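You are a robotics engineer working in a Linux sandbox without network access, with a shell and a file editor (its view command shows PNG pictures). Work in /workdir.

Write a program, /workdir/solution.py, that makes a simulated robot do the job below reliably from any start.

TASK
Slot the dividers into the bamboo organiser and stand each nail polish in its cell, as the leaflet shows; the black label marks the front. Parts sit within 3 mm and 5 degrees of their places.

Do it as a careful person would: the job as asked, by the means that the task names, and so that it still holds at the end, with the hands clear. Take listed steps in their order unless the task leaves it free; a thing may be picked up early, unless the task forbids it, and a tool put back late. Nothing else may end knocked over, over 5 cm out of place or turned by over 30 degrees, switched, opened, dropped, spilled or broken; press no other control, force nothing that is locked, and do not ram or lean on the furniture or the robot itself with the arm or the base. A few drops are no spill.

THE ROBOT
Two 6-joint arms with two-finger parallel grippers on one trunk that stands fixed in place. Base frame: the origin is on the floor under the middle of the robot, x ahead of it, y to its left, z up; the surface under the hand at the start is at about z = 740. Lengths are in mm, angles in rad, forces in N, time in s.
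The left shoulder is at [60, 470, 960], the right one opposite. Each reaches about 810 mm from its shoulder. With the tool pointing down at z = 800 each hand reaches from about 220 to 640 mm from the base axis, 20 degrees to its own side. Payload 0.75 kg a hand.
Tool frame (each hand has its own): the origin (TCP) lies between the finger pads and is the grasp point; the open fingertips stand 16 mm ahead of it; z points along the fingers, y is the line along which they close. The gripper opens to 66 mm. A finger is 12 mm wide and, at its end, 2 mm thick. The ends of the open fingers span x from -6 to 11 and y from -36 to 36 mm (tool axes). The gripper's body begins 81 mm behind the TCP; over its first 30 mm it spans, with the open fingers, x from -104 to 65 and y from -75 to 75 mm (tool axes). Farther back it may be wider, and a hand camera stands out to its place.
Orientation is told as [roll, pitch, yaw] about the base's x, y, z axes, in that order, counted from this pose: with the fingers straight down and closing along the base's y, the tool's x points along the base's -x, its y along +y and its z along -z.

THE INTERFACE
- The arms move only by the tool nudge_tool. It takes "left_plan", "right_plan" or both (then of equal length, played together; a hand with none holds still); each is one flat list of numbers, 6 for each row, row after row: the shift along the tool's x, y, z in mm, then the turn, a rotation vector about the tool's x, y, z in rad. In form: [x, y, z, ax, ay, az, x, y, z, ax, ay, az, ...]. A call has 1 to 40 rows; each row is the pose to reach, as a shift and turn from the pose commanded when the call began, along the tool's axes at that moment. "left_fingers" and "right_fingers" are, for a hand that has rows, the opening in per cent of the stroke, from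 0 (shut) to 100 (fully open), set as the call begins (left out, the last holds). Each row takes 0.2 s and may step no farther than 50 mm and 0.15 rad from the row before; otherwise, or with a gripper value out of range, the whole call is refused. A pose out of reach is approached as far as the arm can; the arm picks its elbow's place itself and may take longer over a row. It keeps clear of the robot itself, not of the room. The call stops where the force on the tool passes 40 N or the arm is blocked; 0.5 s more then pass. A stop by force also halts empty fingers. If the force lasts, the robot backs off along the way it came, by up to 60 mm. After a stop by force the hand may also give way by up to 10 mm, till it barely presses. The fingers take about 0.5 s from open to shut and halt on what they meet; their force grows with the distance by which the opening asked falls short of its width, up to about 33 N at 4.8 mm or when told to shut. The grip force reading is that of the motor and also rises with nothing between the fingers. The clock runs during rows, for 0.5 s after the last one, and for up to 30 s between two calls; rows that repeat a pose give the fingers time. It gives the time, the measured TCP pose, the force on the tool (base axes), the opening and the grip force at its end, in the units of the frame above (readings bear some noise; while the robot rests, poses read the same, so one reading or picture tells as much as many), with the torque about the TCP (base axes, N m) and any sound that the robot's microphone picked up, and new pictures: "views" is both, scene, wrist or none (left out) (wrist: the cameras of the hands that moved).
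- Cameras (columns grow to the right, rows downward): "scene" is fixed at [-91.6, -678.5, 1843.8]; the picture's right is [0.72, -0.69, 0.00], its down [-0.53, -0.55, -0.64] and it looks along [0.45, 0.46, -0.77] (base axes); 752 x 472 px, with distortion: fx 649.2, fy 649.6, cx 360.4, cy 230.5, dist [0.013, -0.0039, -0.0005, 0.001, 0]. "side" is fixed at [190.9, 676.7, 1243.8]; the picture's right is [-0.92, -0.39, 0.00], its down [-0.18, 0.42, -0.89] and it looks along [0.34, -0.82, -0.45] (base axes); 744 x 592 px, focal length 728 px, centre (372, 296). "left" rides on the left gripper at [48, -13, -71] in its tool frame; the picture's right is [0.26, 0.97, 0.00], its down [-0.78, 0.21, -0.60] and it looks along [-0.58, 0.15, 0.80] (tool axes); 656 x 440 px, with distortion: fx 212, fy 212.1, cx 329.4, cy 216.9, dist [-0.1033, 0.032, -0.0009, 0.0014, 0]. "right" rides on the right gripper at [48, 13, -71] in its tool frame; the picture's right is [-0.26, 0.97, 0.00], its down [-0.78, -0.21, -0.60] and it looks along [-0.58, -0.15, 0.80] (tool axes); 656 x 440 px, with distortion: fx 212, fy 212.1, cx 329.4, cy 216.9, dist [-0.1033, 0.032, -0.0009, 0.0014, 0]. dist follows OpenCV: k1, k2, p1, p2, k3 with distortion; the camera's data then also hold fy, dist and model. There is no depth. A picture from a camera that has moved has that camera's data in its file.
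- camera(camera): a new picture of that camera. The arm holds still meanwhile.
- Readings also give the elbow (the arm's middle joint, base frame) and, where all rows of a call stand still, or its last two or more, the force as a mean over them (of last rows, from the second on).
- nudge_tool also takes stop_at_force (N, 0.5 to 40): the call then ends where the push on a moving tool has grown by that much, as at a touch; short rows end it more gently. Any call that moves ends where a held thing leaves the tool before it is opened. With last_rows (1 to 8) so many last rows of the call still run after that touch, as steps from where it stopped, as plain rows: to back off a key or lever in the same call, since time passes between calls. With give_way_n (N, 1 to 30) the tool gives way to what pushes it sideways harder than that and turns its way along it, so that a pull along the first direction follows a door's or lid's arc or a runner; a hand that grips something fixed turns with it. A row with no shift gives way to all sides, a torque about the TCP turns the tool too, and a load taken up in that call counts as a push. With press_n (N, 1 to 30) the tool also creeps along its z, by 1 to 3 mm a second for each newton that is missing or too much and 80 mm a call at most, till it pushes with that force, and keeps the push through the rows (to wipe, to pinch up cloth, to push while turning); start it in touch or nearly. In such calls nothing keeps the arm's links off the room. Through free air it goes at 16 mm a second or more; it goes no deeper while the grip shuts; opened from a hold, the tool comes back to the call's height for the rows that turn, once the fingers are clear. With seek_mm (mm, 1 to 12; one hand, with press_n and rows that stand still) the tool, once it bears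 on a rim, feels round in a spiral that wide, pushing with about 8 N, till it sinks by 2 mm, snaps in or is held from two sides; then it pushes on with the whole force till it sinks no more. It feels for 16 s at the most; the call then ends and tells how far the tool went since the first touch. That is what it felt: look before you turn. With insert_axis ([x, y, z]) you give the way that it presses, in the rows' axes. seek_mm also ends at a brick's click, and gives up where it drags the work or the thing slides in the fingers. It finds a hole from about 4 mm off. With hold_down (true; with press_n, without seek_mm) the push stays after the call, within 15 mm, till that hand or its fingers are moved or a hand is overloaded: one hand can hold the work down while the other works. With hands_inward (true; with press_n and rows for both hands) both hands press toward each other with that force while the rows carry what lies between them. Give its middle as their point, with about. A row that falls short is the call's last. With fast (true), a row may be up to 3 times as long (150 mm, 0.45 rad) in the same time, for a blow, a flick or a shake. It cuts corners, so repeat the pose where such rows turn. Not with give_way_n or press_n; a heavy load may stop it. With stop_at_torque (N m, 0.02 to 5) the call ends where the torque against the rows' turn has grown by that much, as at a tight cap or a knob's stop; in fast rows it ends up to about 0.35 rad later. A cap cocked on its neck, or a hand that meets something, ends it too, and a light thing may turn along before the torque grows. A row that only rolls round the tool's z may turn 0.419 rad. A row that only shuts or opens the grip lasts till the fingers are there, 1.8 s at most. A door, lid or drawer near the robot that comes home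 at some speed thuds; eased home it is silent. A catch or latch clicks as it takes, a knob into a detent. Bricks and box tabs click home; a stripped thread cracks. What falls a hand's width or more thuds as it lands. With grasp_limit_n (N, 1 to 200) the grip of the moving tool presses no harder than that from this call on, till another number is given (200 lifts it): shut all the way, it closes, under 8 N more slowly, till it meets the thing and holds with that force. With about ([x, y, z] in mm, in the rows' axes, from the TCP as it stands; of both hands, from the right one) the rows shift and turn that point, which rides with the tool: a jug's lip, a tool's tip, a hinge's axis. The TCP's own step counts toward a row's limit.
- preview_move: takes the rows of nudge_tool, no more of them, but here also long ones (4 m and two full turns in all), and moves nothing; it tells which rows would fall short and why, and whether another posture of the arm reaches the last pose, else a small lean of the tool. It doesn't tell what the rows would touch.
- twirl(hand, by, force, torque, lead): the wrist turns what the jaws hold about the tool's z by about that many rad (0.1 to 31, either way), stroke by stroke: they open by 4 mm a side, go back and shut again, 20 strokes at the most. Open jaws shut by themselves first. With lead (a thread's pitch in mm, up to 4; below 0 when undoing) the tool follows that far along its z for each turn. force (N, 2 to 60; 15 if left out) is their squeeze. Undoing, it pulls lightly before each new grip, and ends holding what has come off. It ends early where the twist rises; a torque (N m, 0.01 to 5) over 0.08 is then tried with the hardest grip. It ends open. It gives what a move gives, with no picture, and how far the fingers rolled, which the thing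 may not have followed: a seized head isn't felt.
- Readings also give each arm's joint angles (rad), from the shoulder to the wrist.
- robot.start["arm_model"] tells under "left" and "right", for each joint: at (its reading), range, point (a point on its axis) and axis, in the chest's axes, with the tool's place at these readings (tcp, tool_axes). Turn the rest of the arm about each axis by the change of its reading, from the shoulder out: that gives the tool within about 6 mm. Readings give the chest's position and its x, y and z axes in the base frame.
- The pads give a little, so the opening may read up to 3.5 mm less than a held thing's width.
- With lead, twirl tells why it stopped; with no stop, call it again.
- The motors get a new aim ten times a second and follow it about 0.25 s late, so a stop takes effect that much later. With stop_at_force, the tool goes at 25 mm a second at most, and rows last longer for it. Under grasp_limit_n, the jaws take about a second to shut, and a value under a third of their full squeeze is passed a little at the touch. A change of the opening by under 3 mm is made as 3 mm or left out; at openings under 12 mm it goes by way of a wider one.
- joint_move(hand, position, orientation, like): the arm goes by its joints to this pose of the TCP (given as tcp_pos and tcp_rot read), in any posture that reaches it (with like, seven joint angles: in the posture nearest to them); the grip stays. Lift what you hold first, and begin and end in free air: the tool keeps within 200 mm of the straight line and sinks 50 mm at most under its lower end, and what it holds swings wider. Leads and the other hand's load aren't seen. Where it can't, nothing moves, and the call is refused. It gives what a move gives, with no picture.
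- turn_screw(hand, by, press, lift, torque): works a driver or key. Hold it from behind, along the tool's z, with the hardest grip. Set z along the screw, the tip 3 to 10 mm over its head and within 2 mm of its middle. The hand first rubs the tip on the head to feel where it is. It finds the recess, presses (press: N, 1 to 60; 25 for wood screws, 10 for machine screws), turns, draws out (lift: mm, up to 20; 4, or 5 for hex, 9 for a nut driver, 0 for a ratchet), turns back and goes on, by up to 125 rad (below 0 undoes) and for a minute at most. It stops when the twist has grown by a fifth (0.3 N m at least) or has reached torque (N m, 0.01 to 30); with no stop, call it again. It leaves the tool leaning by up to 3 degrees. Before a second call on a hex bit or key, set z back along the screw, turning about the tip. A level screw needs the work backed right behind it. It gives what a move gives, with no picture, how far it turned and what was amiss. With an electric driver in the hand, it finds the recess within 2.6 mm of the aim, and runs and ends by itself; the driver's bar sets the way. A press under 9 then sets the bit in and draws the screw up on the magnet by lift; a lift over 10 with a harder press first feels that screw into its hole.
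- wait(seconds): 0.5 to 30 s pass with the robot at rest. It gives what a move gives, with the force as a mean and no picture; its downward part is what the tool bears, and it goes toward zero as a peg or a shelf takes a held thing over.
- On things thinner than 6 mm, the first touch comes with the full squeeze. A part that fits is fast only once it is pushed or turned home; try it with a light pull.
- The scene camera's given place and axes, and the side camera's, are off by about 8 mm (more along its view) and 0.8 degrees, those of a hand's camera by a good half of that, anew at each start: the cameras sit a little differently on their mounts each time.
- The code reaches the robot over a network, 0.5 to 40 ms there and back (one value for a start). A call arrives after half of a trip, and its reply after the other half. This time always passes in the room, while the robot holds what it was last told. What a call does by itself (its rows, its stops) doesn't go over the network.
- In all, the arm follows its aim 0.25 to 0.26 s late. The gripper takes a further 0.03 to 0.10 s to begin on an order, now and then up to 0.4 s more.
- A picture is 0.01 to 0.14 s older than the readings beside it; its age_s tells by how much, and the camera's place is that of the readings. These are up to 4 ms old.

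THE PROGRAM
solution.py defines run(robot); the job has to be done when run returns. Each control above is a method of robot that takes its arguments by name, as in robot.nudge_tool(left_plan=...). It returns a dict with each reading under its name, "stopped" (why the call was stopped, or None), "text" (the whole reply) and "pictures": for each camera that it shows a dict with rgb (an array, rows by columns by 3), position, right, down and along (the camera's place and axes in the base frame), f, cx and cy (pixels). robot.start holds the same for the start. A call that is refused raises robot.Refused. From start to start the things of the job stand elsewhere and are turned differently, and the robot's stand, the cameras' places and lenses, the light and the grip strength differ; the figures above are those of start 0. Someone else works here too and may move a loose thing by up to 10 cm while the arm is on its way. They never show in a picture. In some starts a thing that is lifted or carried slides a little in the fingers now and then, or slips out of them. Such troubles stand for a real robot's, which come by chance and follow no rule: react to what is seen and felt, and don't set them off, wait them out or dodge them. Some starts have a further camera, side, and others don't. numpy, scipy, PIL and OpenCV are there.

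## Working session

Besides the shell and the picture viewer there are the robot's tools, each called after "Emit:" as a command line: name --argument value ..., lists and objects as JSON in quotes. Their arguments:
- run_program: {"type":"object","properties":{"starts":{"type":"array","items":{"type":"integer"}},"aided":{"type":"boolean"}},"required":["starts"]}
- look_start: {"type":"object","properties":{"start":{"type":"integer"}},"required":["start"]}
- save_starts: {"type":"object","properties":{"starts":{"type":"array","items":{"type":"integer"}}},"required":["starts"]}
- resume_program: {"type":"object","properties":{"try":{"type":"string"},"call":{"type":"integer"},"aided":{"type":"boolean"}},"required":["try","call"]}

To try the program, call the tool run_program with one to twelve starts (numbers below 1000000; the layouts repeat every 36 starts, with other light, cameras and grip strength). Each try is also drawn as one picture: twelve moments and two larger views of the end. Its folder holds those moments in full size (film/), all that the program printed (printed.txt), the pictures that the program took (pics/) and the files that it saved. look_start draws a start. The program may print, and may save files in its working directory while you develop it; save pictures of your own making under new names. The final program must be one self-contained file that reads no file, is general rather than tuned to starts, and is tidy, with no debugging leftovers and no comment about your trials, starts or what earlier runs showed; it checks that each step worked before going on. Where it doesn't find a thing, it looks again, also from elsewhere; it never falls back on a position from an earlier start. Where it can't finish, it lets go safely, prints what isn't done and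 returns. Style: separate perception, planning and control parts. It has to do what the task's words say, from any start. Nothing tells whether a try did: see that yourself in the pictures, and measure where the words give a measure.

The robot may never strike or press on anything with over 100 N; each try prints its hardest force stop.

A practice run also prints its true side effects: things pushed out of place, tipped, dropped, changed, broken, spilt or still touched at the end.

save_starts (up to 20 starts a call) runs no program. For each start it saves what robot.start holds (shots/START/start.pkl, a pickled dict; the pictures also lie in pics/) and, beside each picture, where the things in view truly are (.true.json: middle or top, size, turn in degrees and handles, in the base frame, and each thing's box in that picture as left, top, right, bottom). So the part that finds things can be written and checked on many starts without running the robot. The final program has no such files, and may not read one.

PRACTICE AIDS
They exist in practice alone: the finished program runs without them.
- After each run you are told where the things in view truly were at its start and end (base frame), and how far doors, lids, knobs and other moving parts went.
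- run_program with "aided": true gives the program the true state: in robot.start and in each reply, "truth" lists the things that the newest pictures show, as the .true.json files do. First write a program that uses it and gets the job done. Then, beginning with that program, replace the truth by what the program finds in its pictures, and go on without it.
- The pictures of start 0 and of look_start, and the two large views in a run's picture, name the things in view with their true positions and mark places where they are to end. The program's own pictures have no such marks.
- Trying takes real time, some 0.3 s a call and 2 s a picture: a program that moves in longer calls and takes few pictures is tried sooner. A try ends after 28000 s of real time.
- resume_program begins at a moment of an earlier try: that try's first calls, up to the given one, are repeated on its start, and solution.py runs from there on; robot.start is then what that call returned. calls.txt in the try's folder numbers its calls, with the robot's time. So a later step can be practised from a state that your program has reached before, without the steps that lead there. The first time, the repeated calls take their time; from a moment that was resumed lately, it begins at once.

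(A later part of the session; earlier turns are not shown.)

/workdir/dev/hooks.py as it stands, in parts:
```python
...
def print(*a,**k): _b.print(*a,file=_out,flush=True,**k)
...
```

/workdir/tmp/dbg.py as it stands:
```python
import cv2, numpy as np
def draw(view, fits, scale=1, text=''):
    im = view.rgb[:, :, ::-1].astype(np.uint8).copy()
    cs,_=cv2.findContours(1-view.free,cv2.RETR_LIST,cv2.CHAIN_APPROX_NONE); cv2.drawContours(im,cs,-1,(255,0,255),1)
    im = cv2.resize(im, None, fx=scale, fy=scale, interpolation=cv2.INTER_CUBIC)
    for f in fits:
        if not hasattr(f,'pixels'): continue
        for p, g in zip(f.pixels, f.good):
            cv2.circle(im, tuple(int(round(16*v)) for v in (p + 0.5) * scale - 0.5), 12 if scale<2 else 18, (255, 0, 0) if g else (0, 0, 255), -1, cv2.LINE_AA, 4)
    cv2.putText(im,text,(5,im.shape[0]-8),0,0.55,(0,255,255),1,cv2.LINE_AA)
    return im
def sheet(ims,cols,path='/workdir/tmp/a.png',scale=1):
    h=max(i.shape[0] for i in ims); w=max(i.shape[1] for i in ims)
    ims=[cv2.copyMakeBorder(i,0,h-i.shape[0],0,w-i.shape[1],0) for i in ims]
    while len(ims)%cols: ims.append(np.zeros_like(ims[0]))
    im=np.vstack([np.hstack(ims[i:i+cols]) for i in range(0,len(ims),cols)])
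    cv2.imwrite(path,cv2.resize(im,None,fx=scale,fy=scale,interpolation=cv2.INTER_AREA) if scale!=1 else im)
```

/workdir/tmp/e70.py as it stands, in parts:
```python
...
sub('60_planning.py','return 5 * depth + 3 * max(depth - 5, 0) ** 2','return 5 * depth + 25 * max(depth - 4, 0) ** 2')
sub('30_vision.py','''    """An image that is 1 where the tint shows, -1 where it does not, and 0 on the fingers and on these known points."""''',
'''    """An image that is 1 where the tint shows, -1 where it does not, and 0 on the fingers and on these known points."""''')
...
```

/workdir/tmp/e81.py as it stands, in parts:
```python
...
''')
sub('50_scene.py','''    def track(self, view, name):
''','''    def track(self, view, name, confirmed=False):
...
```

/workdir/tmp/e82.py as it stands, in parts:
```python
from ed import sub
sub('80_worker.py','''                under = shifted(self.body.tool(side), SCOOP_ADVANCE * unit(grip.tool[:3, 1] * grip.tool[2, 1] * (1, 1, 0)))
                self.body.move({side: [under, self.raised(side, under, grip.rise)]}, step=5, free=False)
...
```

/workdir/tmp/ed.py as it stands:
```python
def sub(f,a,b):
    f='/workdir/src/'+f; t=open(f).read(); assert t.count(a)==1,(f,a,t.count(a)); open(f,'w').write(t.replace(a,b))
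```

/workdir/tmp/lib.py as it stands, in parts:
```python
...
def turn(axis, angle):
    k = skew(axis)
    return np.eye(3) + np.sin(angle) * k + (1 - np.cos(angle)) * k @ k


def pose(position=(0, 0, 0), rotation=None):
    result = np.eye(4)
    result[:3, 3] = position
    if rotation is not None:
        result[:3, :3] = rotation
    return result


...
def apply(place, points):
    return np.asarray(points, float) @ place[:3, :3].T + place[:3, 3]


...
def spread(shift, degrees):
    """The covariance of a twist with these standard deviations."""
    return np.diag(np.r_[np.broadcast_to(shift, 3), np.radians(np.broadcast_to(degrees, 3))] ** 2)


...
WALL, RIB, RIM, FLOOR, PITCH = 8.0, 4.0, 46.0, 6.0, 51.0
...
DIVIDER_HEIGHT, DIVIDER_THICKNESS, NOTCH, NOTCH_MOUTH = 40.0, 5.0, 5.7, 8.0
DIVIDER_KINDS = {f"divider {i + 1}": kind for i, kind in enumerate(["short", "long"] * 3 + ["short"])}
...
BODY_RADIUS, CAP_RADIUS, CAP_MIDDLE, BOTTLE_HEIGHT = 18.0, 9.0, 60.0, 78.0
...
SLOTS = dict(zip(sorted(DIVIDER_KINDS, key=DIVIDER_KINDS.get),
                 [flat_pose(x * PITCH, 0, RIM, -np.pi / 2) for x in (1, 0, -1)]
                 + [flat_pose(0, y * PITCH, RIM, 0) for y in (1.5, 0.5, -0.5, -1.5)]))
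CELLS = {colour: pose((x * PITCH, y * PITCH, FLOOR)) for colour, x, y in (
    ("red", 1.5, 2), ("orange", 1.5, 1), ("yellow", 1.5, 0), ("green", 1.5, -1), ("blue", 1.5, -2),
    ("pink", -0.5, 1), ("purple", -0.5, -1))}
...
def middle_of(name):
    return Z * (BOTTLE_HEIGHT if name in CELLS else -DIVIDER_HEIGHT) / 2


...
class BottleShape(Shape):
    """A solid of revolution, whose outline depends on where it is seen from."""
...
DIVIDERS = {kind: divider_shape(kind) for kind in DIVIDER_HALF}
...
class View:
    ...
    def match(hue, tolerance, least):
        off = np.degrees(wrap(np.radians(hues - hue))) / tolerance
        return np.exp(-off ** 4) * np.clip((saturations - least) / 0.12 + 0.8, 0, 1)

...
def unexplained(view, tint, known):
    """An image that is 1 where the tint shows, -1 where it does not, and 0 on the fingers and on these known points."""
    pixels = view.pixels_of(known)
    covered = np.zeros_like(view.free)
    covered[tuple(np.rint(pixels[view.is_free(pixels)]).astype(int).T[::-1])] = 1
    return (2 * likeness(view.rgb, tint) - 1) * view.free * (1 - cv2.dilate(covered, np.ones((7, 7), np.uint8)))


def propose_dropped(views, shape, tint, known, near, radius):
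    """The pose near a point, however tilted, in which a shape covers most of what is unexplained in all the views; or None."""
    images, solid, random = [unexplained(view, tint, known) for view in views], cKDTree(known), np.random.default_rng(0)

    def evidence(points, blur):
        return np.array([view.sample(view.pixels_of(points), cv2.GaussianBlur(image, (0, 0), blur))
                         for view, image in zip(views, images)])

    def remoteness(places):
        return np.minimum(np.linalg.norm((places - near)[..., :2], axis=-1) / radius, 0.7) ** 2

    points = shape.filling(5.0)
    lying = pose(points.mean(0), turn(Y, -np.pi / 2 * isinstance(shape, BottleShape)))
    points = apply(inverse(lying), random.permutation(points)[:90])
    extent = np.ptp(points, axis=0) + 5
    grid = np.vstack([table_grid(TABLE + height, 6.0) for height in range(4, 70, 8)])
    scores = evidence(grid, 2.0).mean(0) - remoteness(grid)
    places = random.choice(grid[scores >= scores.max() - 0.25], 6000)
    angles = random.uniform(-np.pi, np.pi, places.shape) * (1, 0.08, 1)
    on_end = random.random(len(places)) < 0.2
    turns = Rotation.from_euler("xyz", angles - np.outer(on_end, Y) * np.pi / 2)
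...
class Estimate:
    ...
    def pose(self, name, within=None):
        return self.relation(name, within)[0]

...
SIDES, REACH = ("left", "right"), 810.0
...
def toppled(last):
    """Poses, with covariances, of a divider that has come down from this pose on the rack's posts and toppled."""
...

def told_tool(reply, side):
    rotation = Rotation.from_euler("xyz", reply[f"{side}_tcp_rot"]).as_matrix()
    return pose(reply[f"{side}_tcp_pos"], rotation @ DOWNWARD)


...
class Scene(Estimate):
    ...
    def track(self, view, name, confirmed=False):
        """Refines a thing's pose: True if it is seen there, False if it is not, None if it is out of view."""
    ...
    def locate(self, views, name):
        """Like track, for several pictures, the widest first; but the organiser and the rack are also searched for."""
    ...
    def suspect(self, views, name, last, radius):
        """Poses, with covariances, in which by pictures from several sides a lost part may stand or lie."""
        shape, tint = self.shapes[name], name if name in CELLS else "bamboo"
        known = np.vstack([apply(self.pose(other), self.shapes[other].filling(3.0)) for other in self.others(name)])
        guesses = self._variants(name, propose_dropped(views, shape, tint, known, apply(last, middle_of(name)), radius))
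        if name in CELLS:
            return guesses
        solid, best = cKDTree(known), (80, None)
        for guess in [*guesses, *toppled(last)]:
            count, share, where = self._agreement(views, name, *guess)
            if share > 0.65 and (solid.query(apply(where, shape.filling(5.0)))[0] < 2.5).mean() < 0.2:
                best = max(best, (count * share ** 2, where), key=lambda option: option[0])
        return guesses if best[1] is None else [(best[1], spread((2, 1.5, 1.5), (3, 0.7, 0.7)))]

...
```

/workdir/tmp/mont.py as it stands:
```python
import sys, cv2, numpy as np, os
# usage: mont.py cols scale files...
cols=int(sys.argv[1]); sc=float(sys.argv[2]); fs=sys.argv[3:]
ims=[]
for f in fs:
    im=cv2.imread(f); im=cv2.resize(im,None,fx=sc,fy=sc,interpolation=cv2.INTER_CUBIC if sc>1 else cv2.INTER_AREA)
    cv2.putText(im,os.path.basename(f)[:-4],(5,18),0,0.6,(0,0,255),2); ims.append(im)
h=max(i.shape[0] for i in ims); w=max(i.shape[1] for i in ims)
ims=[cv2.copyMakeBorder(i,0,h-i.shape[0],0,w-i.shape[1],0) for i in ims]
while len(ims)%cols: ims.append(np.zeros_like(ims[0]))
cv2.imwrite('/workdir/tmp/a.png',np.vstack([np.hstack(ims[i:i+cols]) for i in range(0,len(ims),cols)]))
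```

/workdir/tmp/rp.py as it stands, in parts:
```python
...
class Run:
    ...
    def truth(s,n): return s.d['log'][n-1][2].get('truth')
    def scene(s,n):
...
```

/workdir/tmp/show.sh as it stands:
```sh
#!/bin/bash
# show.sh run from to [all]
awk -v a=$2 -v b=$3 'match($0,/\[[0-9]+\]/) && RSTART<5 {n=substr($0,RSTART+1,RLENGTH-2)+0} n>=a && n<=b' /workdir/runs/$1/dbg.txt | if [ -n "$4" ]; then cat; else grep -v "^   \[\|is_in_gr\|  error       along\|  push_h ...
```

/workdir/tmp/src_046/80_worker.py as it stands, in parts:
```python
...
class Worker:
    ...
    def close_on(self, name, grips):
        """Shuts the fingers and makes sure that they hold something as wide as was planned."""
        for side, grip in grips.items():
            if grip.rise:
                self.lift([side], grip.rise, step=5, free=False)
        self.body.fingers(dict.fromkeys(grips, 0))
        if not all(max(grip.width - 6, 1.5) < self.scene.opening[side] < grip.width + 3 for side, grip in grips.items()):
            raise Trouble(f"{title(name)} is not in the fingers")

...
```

```bash
cd /workdir/tmp && cp lib.py lib_old.py && python - <<'E'
from ed import sub
sub('50_scene.py','''def told_tool(reply, side):''','''def pushed_aside(last):
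    """Poses, with covariances, of a lying divider that has been pushed across its length from this pose."""
    return [(last @ pose(Z * way), spread((10, 1.5, 8), (3, 4, 1))) for way in range(-45, 46, 15)]


def told_tool(reply, side):''')
sub('50_scene.py','''        for guess in [*guesses, *toppled(last)]:''','''        for guess in [*guesses, *(pushed_aside(last) if abs(last[2, 1]) > 0.9 else toppled(last))]:''')
sub('30_vision.py','''        return np.minimum(np.linalg.norm((places - near)[..., :2], axis=-1) / radius, 0.7) ** 2''','''        return np.minimum(np.linalg.norm((places - near)[..., :2], axis=-1) / radius, 0.7 if rolls else 2.0) ** 2''')
sub('30_vision.py''' if False else '30_vision.py','''    images, solid, random = [unexplained(view, tint, known) for view in views], cKDTree(known), np.random.default_rng(0)
''','''    images, solid, random = [unexplained(view, tint, known) for view in views], cKDTree(known), np.random.default_rng(0)
    rolls = isinstance(shape, BottleShape)
''')
sub('30_vision.py','''turn(Y, -np.pi / 2 * isinstance(shape, BottleShape)))''','''turn(Y, -np.pi / 2 * rolls))''')
E
cd .. && python build.py lib && cd tmp && cat > t86.py <<'E'
from rp import *
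import re, lib_old as O, time
def cases(R):
    name=None; ns=[]
    for l in open(R.dir+'/dbg.txt'):
        m=re.match(r'\[(\d+)\] t=\d+ seek (divider \d)',l)
        if m: name=m.group(2); ns=[]; continue
        if name is None: continue
        m=re.match(r'   \[(\d+)\] left',l)
        if m: ns.append(int(m.group(1)))
        elif l.startswith('      suspect'):
            yield name,ns; name=None
        elif l.startswith('['): name=None
for run in sys.argv[1:]:
    R=Run(run)
    for name,ns in cases(R):
        views=[]
        for n in ns:
            sc,v=R.scene(n); sc.locate([v],'organiser'); sc.track(v,'rack'); views.append(v)
        last=sc.pose(name); out=''
        T=[np.array(t['centre']) for t in R.truth(ns[-1]) if DIVIDER_KINDS[name] in t['name']]
        known=[apply(sc.pose(o),middle_of(o)) for o in SLOTS if o!=name]
        T=[t for t in T if min(np.linalg.norm(t-k) for k in known)>8]
        for cls in (O.Scene,Scene):
            s2=copy.copy(sc); s2.__class__=cls
            if cls is O.Scene: s2.shapes={k:(O.ORGANISER if k=='organiser' else O.BottleShape(k) if k in CELLS else O.DIVIDERS[DIVIDER_KINDS[k]]) for k in sc.shapes}
            r=s2.suspect(views,name,last,300)
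            out+='  %s'%('none' if not r or not T else '%d:%.0f'%(len(r),min(np.linalg.norm(apply(r[0][0],middle_of(name))-t) for t in T)))
        print(run,name,ns[0],'flat' if abs(last[2,1])>.9 else '',out,flush=True)
E
(timeout 560 python t86.py 046_start192 046_start176 046_start174 > o1.txt 2>&1 & timeout 560 python t86.py 046_start171 046_start173 046_start177 045_start192 > o2.txt 2>&1; wait); cat o1.txt o2.txt
```

```text
046_start192 divider 2 40    1:4  1:4
046_start192 divider 6 157    1:6  1:6
046_start192 divider 3 290    1:7  1:7
046_start192 divider 3 333 flat   2:420  1:5
046_start192 divider 3 367 flat   4:17  1:5
046_start192 divider 3 401 flat   2:421  1:5
046_start192 divider 3 435 flat   1:5  1:5
046_start192 divider 3 457 flat   1:5  1:6
046_start192 divider 3 491 flat   2:423  1:5
046_start192 divider 3 525 flat   2:430  1:5
046_start192 divider 3 559 flat   2:427  1:5
046_start176 divider 2 40    1:13  1:13
046_start176 divider 4 165    1:13  1:13
046_start176 divider 6 254    1:13  1:13
046_start176 divider 3 376    1:13  1:13
046_start176 divider 5 449    1:12  1:12
046_start176 divider 7 524    1:11  1:11
046_start176 divider 7 547 flat   1:9  1:9
046_start176 divider 7 577 flat   none  none
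046_start176 divider 7 611 flat   none  none
046_start174 divider 4 93    1:4  1:4
046_start174 divider 6 161    1:4  1:4
046_start174 divider 3 277    1:4  1:4
046_start174 divider 7 397    1:4  1:4
046_start174 divider 7 418 flat   1:4  1:4
046_start174 divider 7 439 flat   1:3  1:3
046_start174 divider 7 461 flat   1:4  1:4
046_start171 divider 2 40    1:3  1:3
046_start171 divider 4 109    1:4  1:4
046_start171 divider 6 181    1:3  1:3
046_start171 divider 1 271    1:4  1:4
046_start171 divider 3 343    1:4  1:4
046_start171 divider 5 416    1:4  1:4
046_start171 divider 7 489    1:4  1:4
046_start173 divider 2 40    1:5  1:5
046_start173 divider 4 112    none  none
046_start173 divider 6 180    1:4  1:4
046_start173 divider 1 236    1:4  1:4
046_start173 divider 7 404    1:4  1:4
046_start177 divider 2 43    1:4  1:4
046_start177 divider 4 98    1:5  1:5
046_start177 divider 6 189    1:5  1:5
046_start177 divider 1 261    1:4  1:4
046_start177 divider 1 302 flat   1:3  1:3
046_start177 divider 3 374    1:6  1:6
046_start177 divider 5 449    1:6  1:6
046_start177 divider 7 522    1:6  1:6
045_start192 divider 2 40    1:3  1:3
045_start192 divider 4 127    1:5  1:5
045_start192 divider 6 205    1:6  1:6
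045_start192 divider 6 244    1:6  1:6
045_start192 divider 1 320    1:8  1:8
045_start192 divider 1 361 flat   1:6  1:7
045_start192 divider 3 433    1:7  1:7
045_start192 divider 5 522    1:7  1:7
045_start192 divider 5 563 flat   1:4  1:6
045_start192 divider 5 601 flat   1:7  1:7
045_start192 divider 5 621 flat   1:7  1:7
045_start192 divider 5 641 flat   1:6  1:6
045_start192 divider 5 660 flat   1:7  1:7
045_start192 divider 5 681 flat   1:7  1:7
045_start192 divider 5 703 flat   1:8  1:7
045_start192 divider 5 724 flat   1:6  1:7
```

```bash
cd /workdir && bash tmp/show.sh 046_start176 518 670 | cut -c1-200 | head -60; echo; bash tmp/show.sh 046_start174 390 490 | cut -c1-200 | head -50
```

```text
[518] INJECTED DROP divider 7 h=56
[521] TROUBLE short divider 7 slipped out of the fingers
[522] t=1062 seek divider 7
      suspect 1 [557. 458. 743.] z-axis [-0.04  1.   -0.01] x-axis [-1.   -0.04  0.  ]
      grip divider 7 [557. 458. 742.] z-axis [-0.04  1.   -0.02] x-axis [-1.   -0.04  0.  ] open 56 width 40 crowd 0 held [-29.  12. -20.] tilt 103
[534] t=1087 take divider 7
      grip divider 7 [557. 458. 742.] z-axis [-0.04  1.   -0.02] x-axis [-1.   -0.04  0.  ] open 56 width 40 crowd 0 held [-29.  12. -20.] tilt 103
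[542] t=1107 hover divider 7
[542] t=1107 set_down left
      rest [371. 130. 789.] z-axis [ 0.17  0.99 -0.  ] x-axis [-0.99  0.17 -0.  ]
[543] TROUBLE short divider 7 slipped out of the fingers
[545] t=1118 seek divider 7
      suspect 1 [371. 268. 752.] z-axis [-0.25  0.95 -0.16] x-axis [-0.97 -0.24  0.07]
[557] t=1148 slide
      grip divider 7 [371. 268. 750.] z-axis [-0.25  0.95 -0.2 ] x-axis [-0.97 -0.24  0.06] open 56 width 40 crowd 0 held [ 22.   9. -20.] tilt 80
[571] t=1172 take divider 7
      grip divider 7 [371. 268. 750.] z-axis [-0.25  0.95 -0.2 ] x-axis [-0.97 -0.24  0.06] open 56 width 40 crowd 0 held [ 22.   9. -20.] tilt 80
[574] TROUBLE short divider 7 is not where it was
[575] t=1194 seek divider 7
      suspect 0 
      suspect 0 
      suspect 2 [726.  31. 801.] z-axis [-0.44  0.17 -0.88] x-axis [ 0.87  0.3  -0.38]
      suspect 2 [782.  46. 807.] z-axis [0.19 0.19 0.96] x-axis [ 0.02 -0.98  0.19]
      suspect 2 [772.  34. 814.] z-axis [0.3  0.08 0.95] x-axis [-0.14  0.99 -0.04]
[609] TROUBLE short divider 7 is not to be found
[609] t=1263 seek divider 7
      suspect 0 
      suspect 0 
      suspect 1 [529. 337. 751.] z-axis [ 0.28  0.95 -0.15] x-axis [-0.95  0.29  0.06]
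[637] t=1322 take divider 7
      grip divider 7 [529. 338. 751.] z-axis [ 0.28  0.95 -0.17] x-axis [-0.95  0.29  0.06] open 56 width 40 crowd 0 held [ 73.   9. -20.] tilt -85
[645] t=1342 hover divider 7
[645] t=1342 set_down left
      rest [474.  33. 789.] z-axis [0.8 0.6 0. ] x-axis [-0.6  0.8  0. ]
[652] TROUBLE short divider 7 cannot be brought to its place as it is held
[652] t=1361 take divider 7
      grip divider 7 [474.  33. 789.] z-axis [0.8 0.6 0. ] x-axis [-0.6  0.8  0. ] open 52 width 5 crowd 16 held [ 20.   6. -17.] tilt 20
      grip divider 7 [475.  35. 789.] z-axis [ 0.8   0.59 -0.08] x-axis [-0.59  0.81  0.  ] open 52 width 5 crowd 8 held [ 20.   5. -17.] tilt 20
[663] t=1392 hover divider 7
      hover       along 4.7 side [ 0.3 -0.2] up [11.3 26.3] F [-1.2, 0.6, 3.9]

[390] INJECTED DROP divider 7 h=53
[393] TROUBLE short divider 7 slipped out of the fingers
[395] t=772 seek divider 7
      suspect 1 [576. 523. 742.] z-axis [0.05 1.   0.01] x-axis [-1.    0.05 -0.  ]
      grip divider 7 [576. 523. 742.] z-axis [0.05 1.   0.01] x-axis [-1.    0.05 -0.  ] open 56 width 40 crowd 0 held [ 22.  12. -20.] tilt -88
[407] t=797 take divider 7
      grip divider 7 [576. 523. 742.] z-axis [0.05 1.   0.01] x-axis [-1.    0.05 -0.  ] open 56 width 40 crowd 0 held [ 22.  12. -20.] tilt -88
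[414] TROUBLE short divider 7 is not in the fingers
[416] t=818 seek divider 7
      suspect 1 [578. 537. 742.] z-axis [0.06 1.   0.01] x-axis [-1.    0.06 -0.  ]
      grip divider 7 [578. 537. 742.] z-axis [0.06 1.   0.01] x-axis [-1.    0.06 -0.  ] open 56 width 40 crowd 0 held [-29.  12. -20.] tilt -100
[428] t=842 take divider 7
      grip divider 7 [578. 537. 742.] z-axis [0.06 1.   0.01] x-axis [-1.    0.06 -0.  ] open 56 width 40 crowd 0 held [-29.  12. -20.] tilt -100
[435] TROUBLE short divider 7 is not in the fingers
[437] t=862 seek divider 7
      suspect 1 [578. 536. 742.] z-axis [0.07 1.   0.01] x-axis [-1.    0.07 -0.  ]
      grip divider 7 [578. 536. 742.] z-axis [0.07 1.   0.01] x-axis [-1.    0.07 -0.  ] open 56 width 40 crowd 0 held [-29.  12. -20.] tilt -93
[449] t=886 take divider 7
      grip divider 7 [578. 536. 742.] z-axis [0.07 1.   0.01] x-axis [-1.    0.07 -0.  ] open 56 width 40 crowd 0 held [ 73.  12. -20.] tilt -93
[456] TROUBLE stopped in row 2 (left hand): the force on the tool passed its limit at 40 N (the readings are from after the stop); the commanded pose is now the measured 
[459] t=907 seek divider 7
      suspect 1 [587. 558. 742.] z-axis [0.24 0.97 0.  ] x-axis [-0.97  0.24 -0.  ]
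      grip divider 7 [587. 558. 742.] z-axis [0.24 0.97 0.  ] x-axis [-0.97  0.24 -0.  ] open 56 width 40 crowd 0 held [-29.  12. -20.] tilt -88
[471] t=931 take divider 7
      grip divider 7 [587. 558. 742.] z-axis [0.24 0.97 0.  ] x-axis [-0.97  0.24 -0.  ] open 56 width 40 crowd 0 held [ 22.  12. -20.] tilt -88
[479] t=949 hover divider 7
[479] t=949 set_down left
      rest [356. 137. 789.] z-axis [ 0.18  0.98 -0.  ] x-axis [-0.98  0.18  0.  ]
[486] TROUBLE short divider 7 cannot be brought to its place as it is held
[486] t=967 take divider 7
      grip divider 7 [356. 137. 789.] z-axis [ 0.18  0.98 -0.  ] x-axis [-0.98  0.18  0.  ] open 52 width 5 crowd 9 held [ 26.   4. -18.] tilt -0
      grip divider 7 [356. 139. 788.] z-axis [ 0.2   0.98 -0.07] x-axis [-0.98  0.2   0.01] open 52 width 5 crowd 1 held [ 26.   2. -18.] tilt -0
```

```bash
cd /workdir && bash tmp/show.sh 046_start176 534 580 all | cut -c1-200; ls runs/046_start176/d5[3-7]*.jpg | tr '\n' ' '
```

```text
   [534] left : orgr 0.00/0 s-1.0 rack 0.00/0 s-1.0 div7 1.00/128 s-1.0 div7 1.00/128 s-1.0 div7 0.80/128 s-1.0 
      is_in_grooves along 152.3 side [519.8 563. ] up [-42.9 -43.7] F [9.1, -1.5, -2.2]
      grip divider 7 [557. 458. 742.] z-axis [-0.04  1.   -0.02] x-axis [-1.   -0.04  0.  ] open 56 width 40 crowd 0 held [-29.  12. -20.] tilt 103
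[534] t=1087 take divider 7
      grip divider 7 [557. 458. 742.] z-axis [-0.04  1.   -0.02] x-axis [-1.   -0.04  0.  ] open 56 width 40 crowd 0 held [-29.  12. -20.] tilt 103
   [536] left : div7 0.99/197 s-1.0 div7 0.99/197 s-1.0 div7 0.74/201 s-1.0 
   [538] left : div7 0.95/227 s-1.0 div7 0.95/227 s-1.0 div7 0.71/224 s-1.0 
[542] t=1107 hover divider 7
[542] t=1107 set_down left
      rest [371. 130. 789.] z-axis [ 0.17  0.99 -0.  ] x-axis [-0.99  0.17 -0.  ]
[543] TROUBLE short divider 7 slipped out of the fingers
[545] t=1118 seek divider 7
   [547] left : orgr 0.25/812 s-1.0 orgr 0.73/356 s-1.0 orgr 0.77/359 s-1.0 orgr 0.76/358 s-1.0 orgr 0.35/579 s-1.0 orgr 0.52/427 s-1.0 orgr 0.75/357 s-1.0 orgr 0.37 
   [549] left : orgr 0.74/243 s-1.0 orgr 0.75/242 s-1.0 orgr 0.37/313 s-1.0 orgr 0.54/127 s-1.0 orgr 0.74/242 s-1.0 rack 0.00/0 s-1.0 div7 0.00/123 s-1.0 div7 0.00/0 
   [551] left : orgr 0.84/304 s-1.0 rack 0.00/0 s-1.0 div7 0.00/164 s-1.0 div7 0.00/0 s-1.0 
      suspect 1 [371. 268. 752.] z-axis [-0.25  0.95 -0.16] x-axis [-0.97 -0.24  0.07]
   [553] left : orgr 0.67/311 s-1.0 orgr 0.38/501 s-1.0 orgr 0.47/148 s-1.0 orgr 0.59/318 s-1.0 orgr 0.62/309 s-1.0 rack 0.00/0 s-1.0 div7 0.00/0 s-1.0 div7 0.77/43  
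   [555] left : orgr 0.88/32 s-1.0 rack 0.00/0 s-1.0 div7 0.88/119 s-1.0 div7 0.88/120 s-1.0 div7 0.68/120 s-1.0 
   [557] left : orgr 0.84/275 s-1.0 rack 0.00/0 s-1.0 div7 0.92/132 s-1.0 div7 0.92/132 s-1.0 div7 0.74/132 s-1.0 
      is_in_grooves along 35.1 side [403.2 474.3] up [-21.3 -34.5] F [2.5, -4.2, -6.9]
[557] t=1148 slide
   [559] left : orgr 0.90/1229 s-1.0 
   [560] right: orgr 0.93/1194 s-1.0 
   [562] left : orgr 0.91/996 s-1.0 
   [563] right: orgr 0.88/935 s-1.0 
   [570] left : orgr 0.93/1176 s-1.0 
   [571] right: orgr 0.89/1197 s-1.0 
      grip divider 7 [371. 268. 750.] z-axis [-0.25  0.95 -0.2 ] x-axis [-0.97 -0.24  0.06] open 56 width 40 crowd 0 held [ 22.   9. -20.] tilt 80
[571] t=1172 take divider 7
      grip divider 7 [371. 268. 750.] z-axis [-0.25  0.95 -0.2 ] x-axis [-0.97 -0.24  0.06] open 56 width 40 crowd 0 held [ 22.   9. -20.] tilt 80
   [574] left : div7 0.02/238 s-1.0 div7 0.03/234 s-1.0 div7 0.00/228 s-1.0 | div7 true-est [144.6 -80.9  -4.6] tilt 0
[574] TROUBLE short divider 7 is not where it was
[575] t=1194 seek divider 7
   [577] left : orgr 0.65/280 s-1.0 orgr 0.36/519 s-1.0 orgr 0.63/147 s-1.0 orgr 0.37/419 s-1.0 orgr 0.38/263 s-1.0 rack 0.00/0 s-1.0 div7 0.00/0 s-1.0 div7 0.41/69  
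   [579] left : orgr 0.74/38 s-1.0 orgr 0.25/84 s-1.0 orgr 0.55/42 s-1.0 orgr 0.00/0 s-1.0 orgr 0.11/189 s-1.0 rack 0.00/0 s-1.0 div7 0.00/57 s-1.0 div7 0.00/0 s-1.0 
runs/046_start176/d530.jpg runs/046_start176/d532.jpg runs/046_start176/d534.jpg runs/046_start176/d536.jpg runs/046_start176/d538.jpg runs/046_start176/d547.jpg runs/046_start176/d549.jpg runs/046_start176/d551.jpg runs/046_start176/d553.jpg runs/046_start176/d555.jpg runs/046_start176/d557.jpg runs/046_start176/d559.jpg runs/046_start176/d560.jpg runs/046_start176/d562.jpg runs/046_start176/d563.jpg runs/046_start176/d570.jpg runs/046_start176/d571.jpg runs/046_start176/d574.jpg runs/046_start176/d577.jpg runs/046_start176/d579.jpg 
```

```bash
cd /workdir && R=runs/046_start176; python tmp/mont.py 2 0.8 $R/d538.jpg $R/d555.jpg $R/d557.jpg $R/d570.jpg; cd tmp; python - <<'E'
from rp import *
R=Run('046_start176')
for n in (522,534,538,547,551,555,557,559,560,570,571,574,577,637):
    T=R.truth(n)
    if T: print(n,[(t['name'][:9],t['centre'],t['yaw'],t['tilt']) for t in T if 'tray' in t['name'] and 'div' in t['name'] or 'organ' in t['name'] or t['tilt']>30])
E
```

```text
522 [('short div', [557.0, 427.0, 742.0], 2.0, 90), ('divider t', [560.0, 283.0, 749.0], -89.0, 0)]
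534 [('short div', [557.0, 427.0, 742.0], 2.0, 90), ('divider t', [560.0, 283.0, 749.0], -89.0, 0)]
538 [('short div', [557.0, 427.0, 742.0], 2.0, 90), ('divider t', [560.0, 283.0, 749.0], -89.0, 0)]
547 [('short div', [371.0, 241.0, 753.0], -167.0, 100), ('divider t', [435.0, 109.0, 749.0], -97.0, 0)]
551 [('short div', [371.0, 241.0, 753.0], -167.0, 100), ('divider t', [435.0, 109.0, 749.0], -97.0, 0)]
555 [('short div', [371.0, 241.0, 753.0], -167.0, 100), ('divider t', [435.0, 109.0, 749.0], -97.0, 0)]
557 [('short div', [371.0, 241.0, 753.0], -167.0, 100), ('divider t', [435.0, 109.0, 749.0], -97.0, 0)]
559 [('short div', [371.0, 241.0, 753.0], -167.0, 100), ('bamboo or', [302.0, -133.0, 763.0], -97.0, 0), ('divider t', [435.0, 109.0, 749.0], -97.0, 0)]
560 [('short div', [371.0, 241.0, 753.0], -167.0, 100), ('bamboo or', [302.0, -133.0, 763.0], -97.0, 0), ('divider t', [435.0, 109.0, 749.0], -97.0, 0)]
570 [('short div', [521.0, 308.0, 753.0], 162.0, 101), ('bamboo or', [352.0, -73.0, 763.0], -144.0, 0), ('divider t', [514.0, 160.0, 749.0], -127.0, 0)]
571 [('short div', [521.0, 308.0, 753.0], 162.0, 101), ('bamboo or', [352.0, -73.0, 763.0], -144.0, 0), ('divider t', [514.0, 160.0, 749.0], -127.0, 0)]
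574 [('short div', [521.0, 308.0, 753.0], 162.0, 101), ('divider t', [514.0, 160.0, 749.0], -127.0, 0), ('bamboo or', [352.0, -73.0, 763.0], -144.0, 0)]
577 [('short div', [521.0, 308.0, 753.0], 162.0, 101), ('divider t', [514.0, 160.0, 749.0], -127.0, 0)]
637 [('short div', [521.0, 308.0, 753.0], 162.0, 101), ('divider t', [514.0, 160.0, 749.0], -127.0, 0)]
```

View /workdir/tmp/a.png

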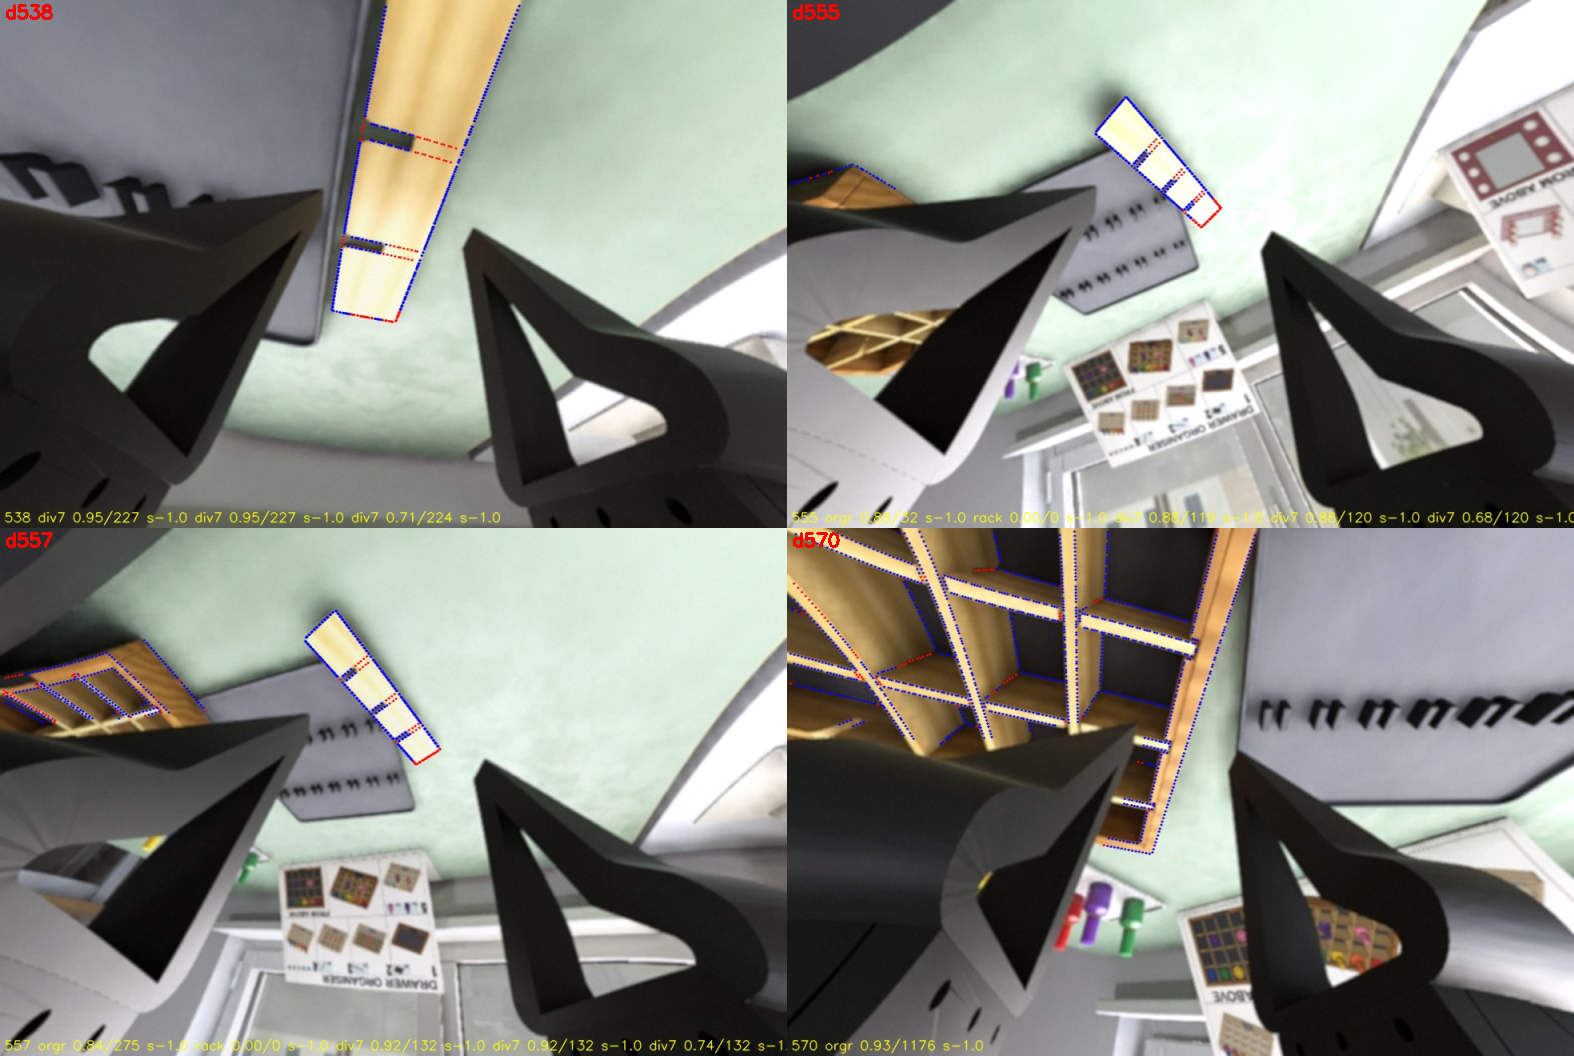

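```bash
cd /workdir/tmp && cat > t87.py <<'E'
from rp import *
import re
for d in sorted(glob.glob('/workdir/runs/04[356]_*')):
    R=Run(d.split('/')[-1]); L=R.d['log']; out=[]
    for i,(k,kw,o) in enumerate(L):
        if k=='nudge_tool' and kw.get('left_fingers')==0 and 'right_fingers' not in kw and o['left_gripper_width']>15: out.append('%d:%.1f'%(i+1,o['left_gripper_width']))
    print(d[-12:],' '.join(out))
R=Run('046_start176')
for i in range(538,545): o=R.d['log'][i][2]; print(i+1,R.d['log'][i][0],o.get('left_gripper_width'),o.get('left_ft_force'),o.get('left_tcp_pos'))
E
python t87.py; grep -n "RACK" ../src/20_models.py
```

```text
043_start183 253:38.9 322:38.9 440:38.9 639:38.9
043_start184 226:39.0 397:39.0
043_start186 81:39.0 329:39.0 439:39.0
043_start187 351:38.9 400:38.9 437:38.9
043_start188 325:38.8 399:38.8 471:38.8
043_start190 267:38.7 422:38.7 495:38.7
045_start178 127:39.1 255:39.1 343:39.1 459:39.1
045_start181 61:38.9 195:38.9 396:38.9 536:38.9
045_start192 57:38.8 145:38.8 263:38.8 337:38.8 450:38.8 539:38.8 580:38.8 698:33.2
045_start193 57:39.0 299:39.0 372:39.0 396:39.1 484:39.1
045_start194 126:38.9 321:38.9 409:38.9
045_start195 291:38.9 405:43.8 426:43.8 447:43.8 468:38.9 539:38.9
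046_start171 288:38.8 360:38.8 433:38.8 506:38.8
046_start173 57:38.8 253:38.8 421:38.8
046_start174 294:38.8 456:40.2 478:38.8
046_start176 58:38.8 182:38.8 393:38.9 466:38.8 541:42.3 644:38.8
046_start177 115:38.9 278:38.9 391:38.9 466:38.9
046_start192 307:38.8 576:38.9
539 nudge_tool 55.9 [-6.6, 0.8, 4.1] [585.3, 428.8, 764.9]
540 nudge_tool 55.9 [-15.2, 1.9, 11.9] [585.8, 428.9, 761.2]
541 nudge_tool 42.3 [-11.8, -0.7, 11.5] [586.5, 424.6, 761.1]
542 nudge_tool 44.0 [3.7, -0.7, -13.2] [583.6, 425.7, 806.9]
543 nudge_tool 0.0 [-0.8, 0.8, 3.3] [390.5, 95.6, 854.0]
544 nudge_tool 13.9 [-0.1, -0.2, 2.9] [391.0, 94.7, 853.2]
545 nudge_tool 13.9 [1.3, -0.6, -8.0] [392.0, 93.4, 871.1]
13:RACK_HALF, LANE = np.array([140.0, 120.0]), 33.0
14:RACK_PLACES = {name: pose((0, (i - 3) * LANE, TRAY_FLOOR + DIVIDER_HEIGHT)) for i, name in enumerate(DIVIDER_KINDS)}
15:RACK_POSTS = np.array([(x, place[1, 3] + y, 18) for place in RACK_PLACES.values() for x in (-58, -46, 46, 58) for y in (-6, 6)])
```

```bash
cd /workdir/tmp && cat > t88.py <<'E'
from rp import *
import collections
print(DIVIDER_THICKNESS,WALL,RIB,CAP_RADIUS)
C=collections.Counter()
for d in sorted(glob.glob('/workdir/runs/0[34]*_*')):
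    try: R=Run(d.split('/')[-1])
    except Exception: continue
    for i,(k,kw,o) in enumerate(R.d['log']):
        if k=='nudge_tool':
            s=[x for x in SIDES if kw.get(x+'_fingers')==0]
            for x in s: C[('both' if len(s)==2 else x,round(o[x+'_gripper_width']*2)/2)]+=1
for k in sorted(C): print(k,C[k],end='; ')
E
python t88.py
```

```text
5.0 8.0 4.0 9.0
('both', 0.0) 1; ('both', 4.0) 1; ('both', 11.5) 182; ('both', 12.0) 159; ('both', 15.0) 1; ('left', 0.0) 286; ('left', 3.0) 1; ('left', 3.5) 75; ('left', 4.0) 662; ('left', 4.5) 31; ('left', 5.0) 4; ('left', 6.0) 3; ('left', 7.0) 2; ('left', 9.0) 7; ('left', 10.0) 1; ('left', 10.5) 1; ('left', 11.0) 1; ('left', 11.5) 1; ('left', 12.5) 1; ('left', 13.0) 3; ('left', 13.5) 2; ('left', 14.0) 3; ('left', 14.5) 1; ('left', 15.0) 3; ('left', 15.5) 4; ('left', 16.0) 2; ('left', 17.5) 1; ('left', 18.0) 1; ('left', 18.5) 1; ('left', 19.0) 2; ('left', 19.5) 2; ('left', 21.0) 1; ('left', 21.5) 2; ('left', 23.0) 1; ('left', 24.5) 1; ('left', 26.5) 2; ('left', 29.0) 3; ('left', 29.5) 1; ('left', 31.5) 1; ('left', 32.0) 1; ('left', 33.0) 1; ('left', 38.5) 15; ('left', 39.0) 103; ('left', 40.0) 1; ('left', 42.5) 1; ('left', 44.0) 3; ('left', 50.0) 1; ('right', 0.0) 12; ('right', 17.0) 110; ('right', 17.5) 166; 
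```

```bash
cd /workdir/tmp && python - <<'E'
from ed import sub
sub('80_worker.py','< grip.width + 3 for','< grip.width + 1.5 for')
E
cd /workdir && echo '{}' > dev/opts.json && python build.py lib && python build.py && python tmp/lint.py && cp -r src tmp/src_047 && grep -n "propose_dropped" -A14 src/30_vision.py | head -30; sed -n 1,12p solution.py; grep -n "print(\|open(" solution.py
```

```text
unused def run
unused arg effect place
2450 lines; longer than 120/130/140: [68, 0, 0]
290:def propose_dropped(views, shape, tint, known, near, radius):
291-    """The pose near a point, however tilted, in which a shape covers most of what is unexplained in all the views; or None."""
292-    images, solid, random = [unexplained(view, tint, known) for view in views], cKDTree(known), np.random.default_rng(0)
293-    rolls = isinstance(shape, BottleShape)
294-
295-    def evidence(points, blur):
296-        return np.array([view.sample(view.pixels_of(points), cv2.GaussianBlur(image, (0, 0), blur))
297-                         for view, image in zip(views, images)])
298-
299-    def remoteness(places):
300-        return np.minimum(np.linalg.norm((places - near)[..., :2], axis=-1) / radius, 0.7 if rolls else 2.0) ** 2
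301-
302-    points = shape.filling(5.0)
303-    lying = pose(points.mean(0), turn(Y, -np.pi / 2 * rolls))
304-    points = apply(inverse(lying), random.permutation(points)[:90])
"""Slots seven dividers into a bamboo organiser and stands seven nail polishes in their cells.

The hands' cameras find the organiser, the rack of dividers and the bottles. Edge models of these are fitted to
the pictures, and one Kalman filter turns the fits into the parts' poses and the soft arms' true poses. Both hands
slide the organiser within easy reach, the left hand puts the dividers in, the right hand the bottles, and both
slide it back. Each step is checked in pictures and tried again if it fails; dropped parts are looked for.
"""
import collections
import itertools

import cv2
import numpy as np
2407:            print("The organiser is not back where it stood:", trouble)
2445:        print(f"Stopped: {trouble}. Not in place:", ", ".join(map(title, job.undone)) or "nothing that is known")
2449:        print("The hands could not be taken clear:", trouble)
```

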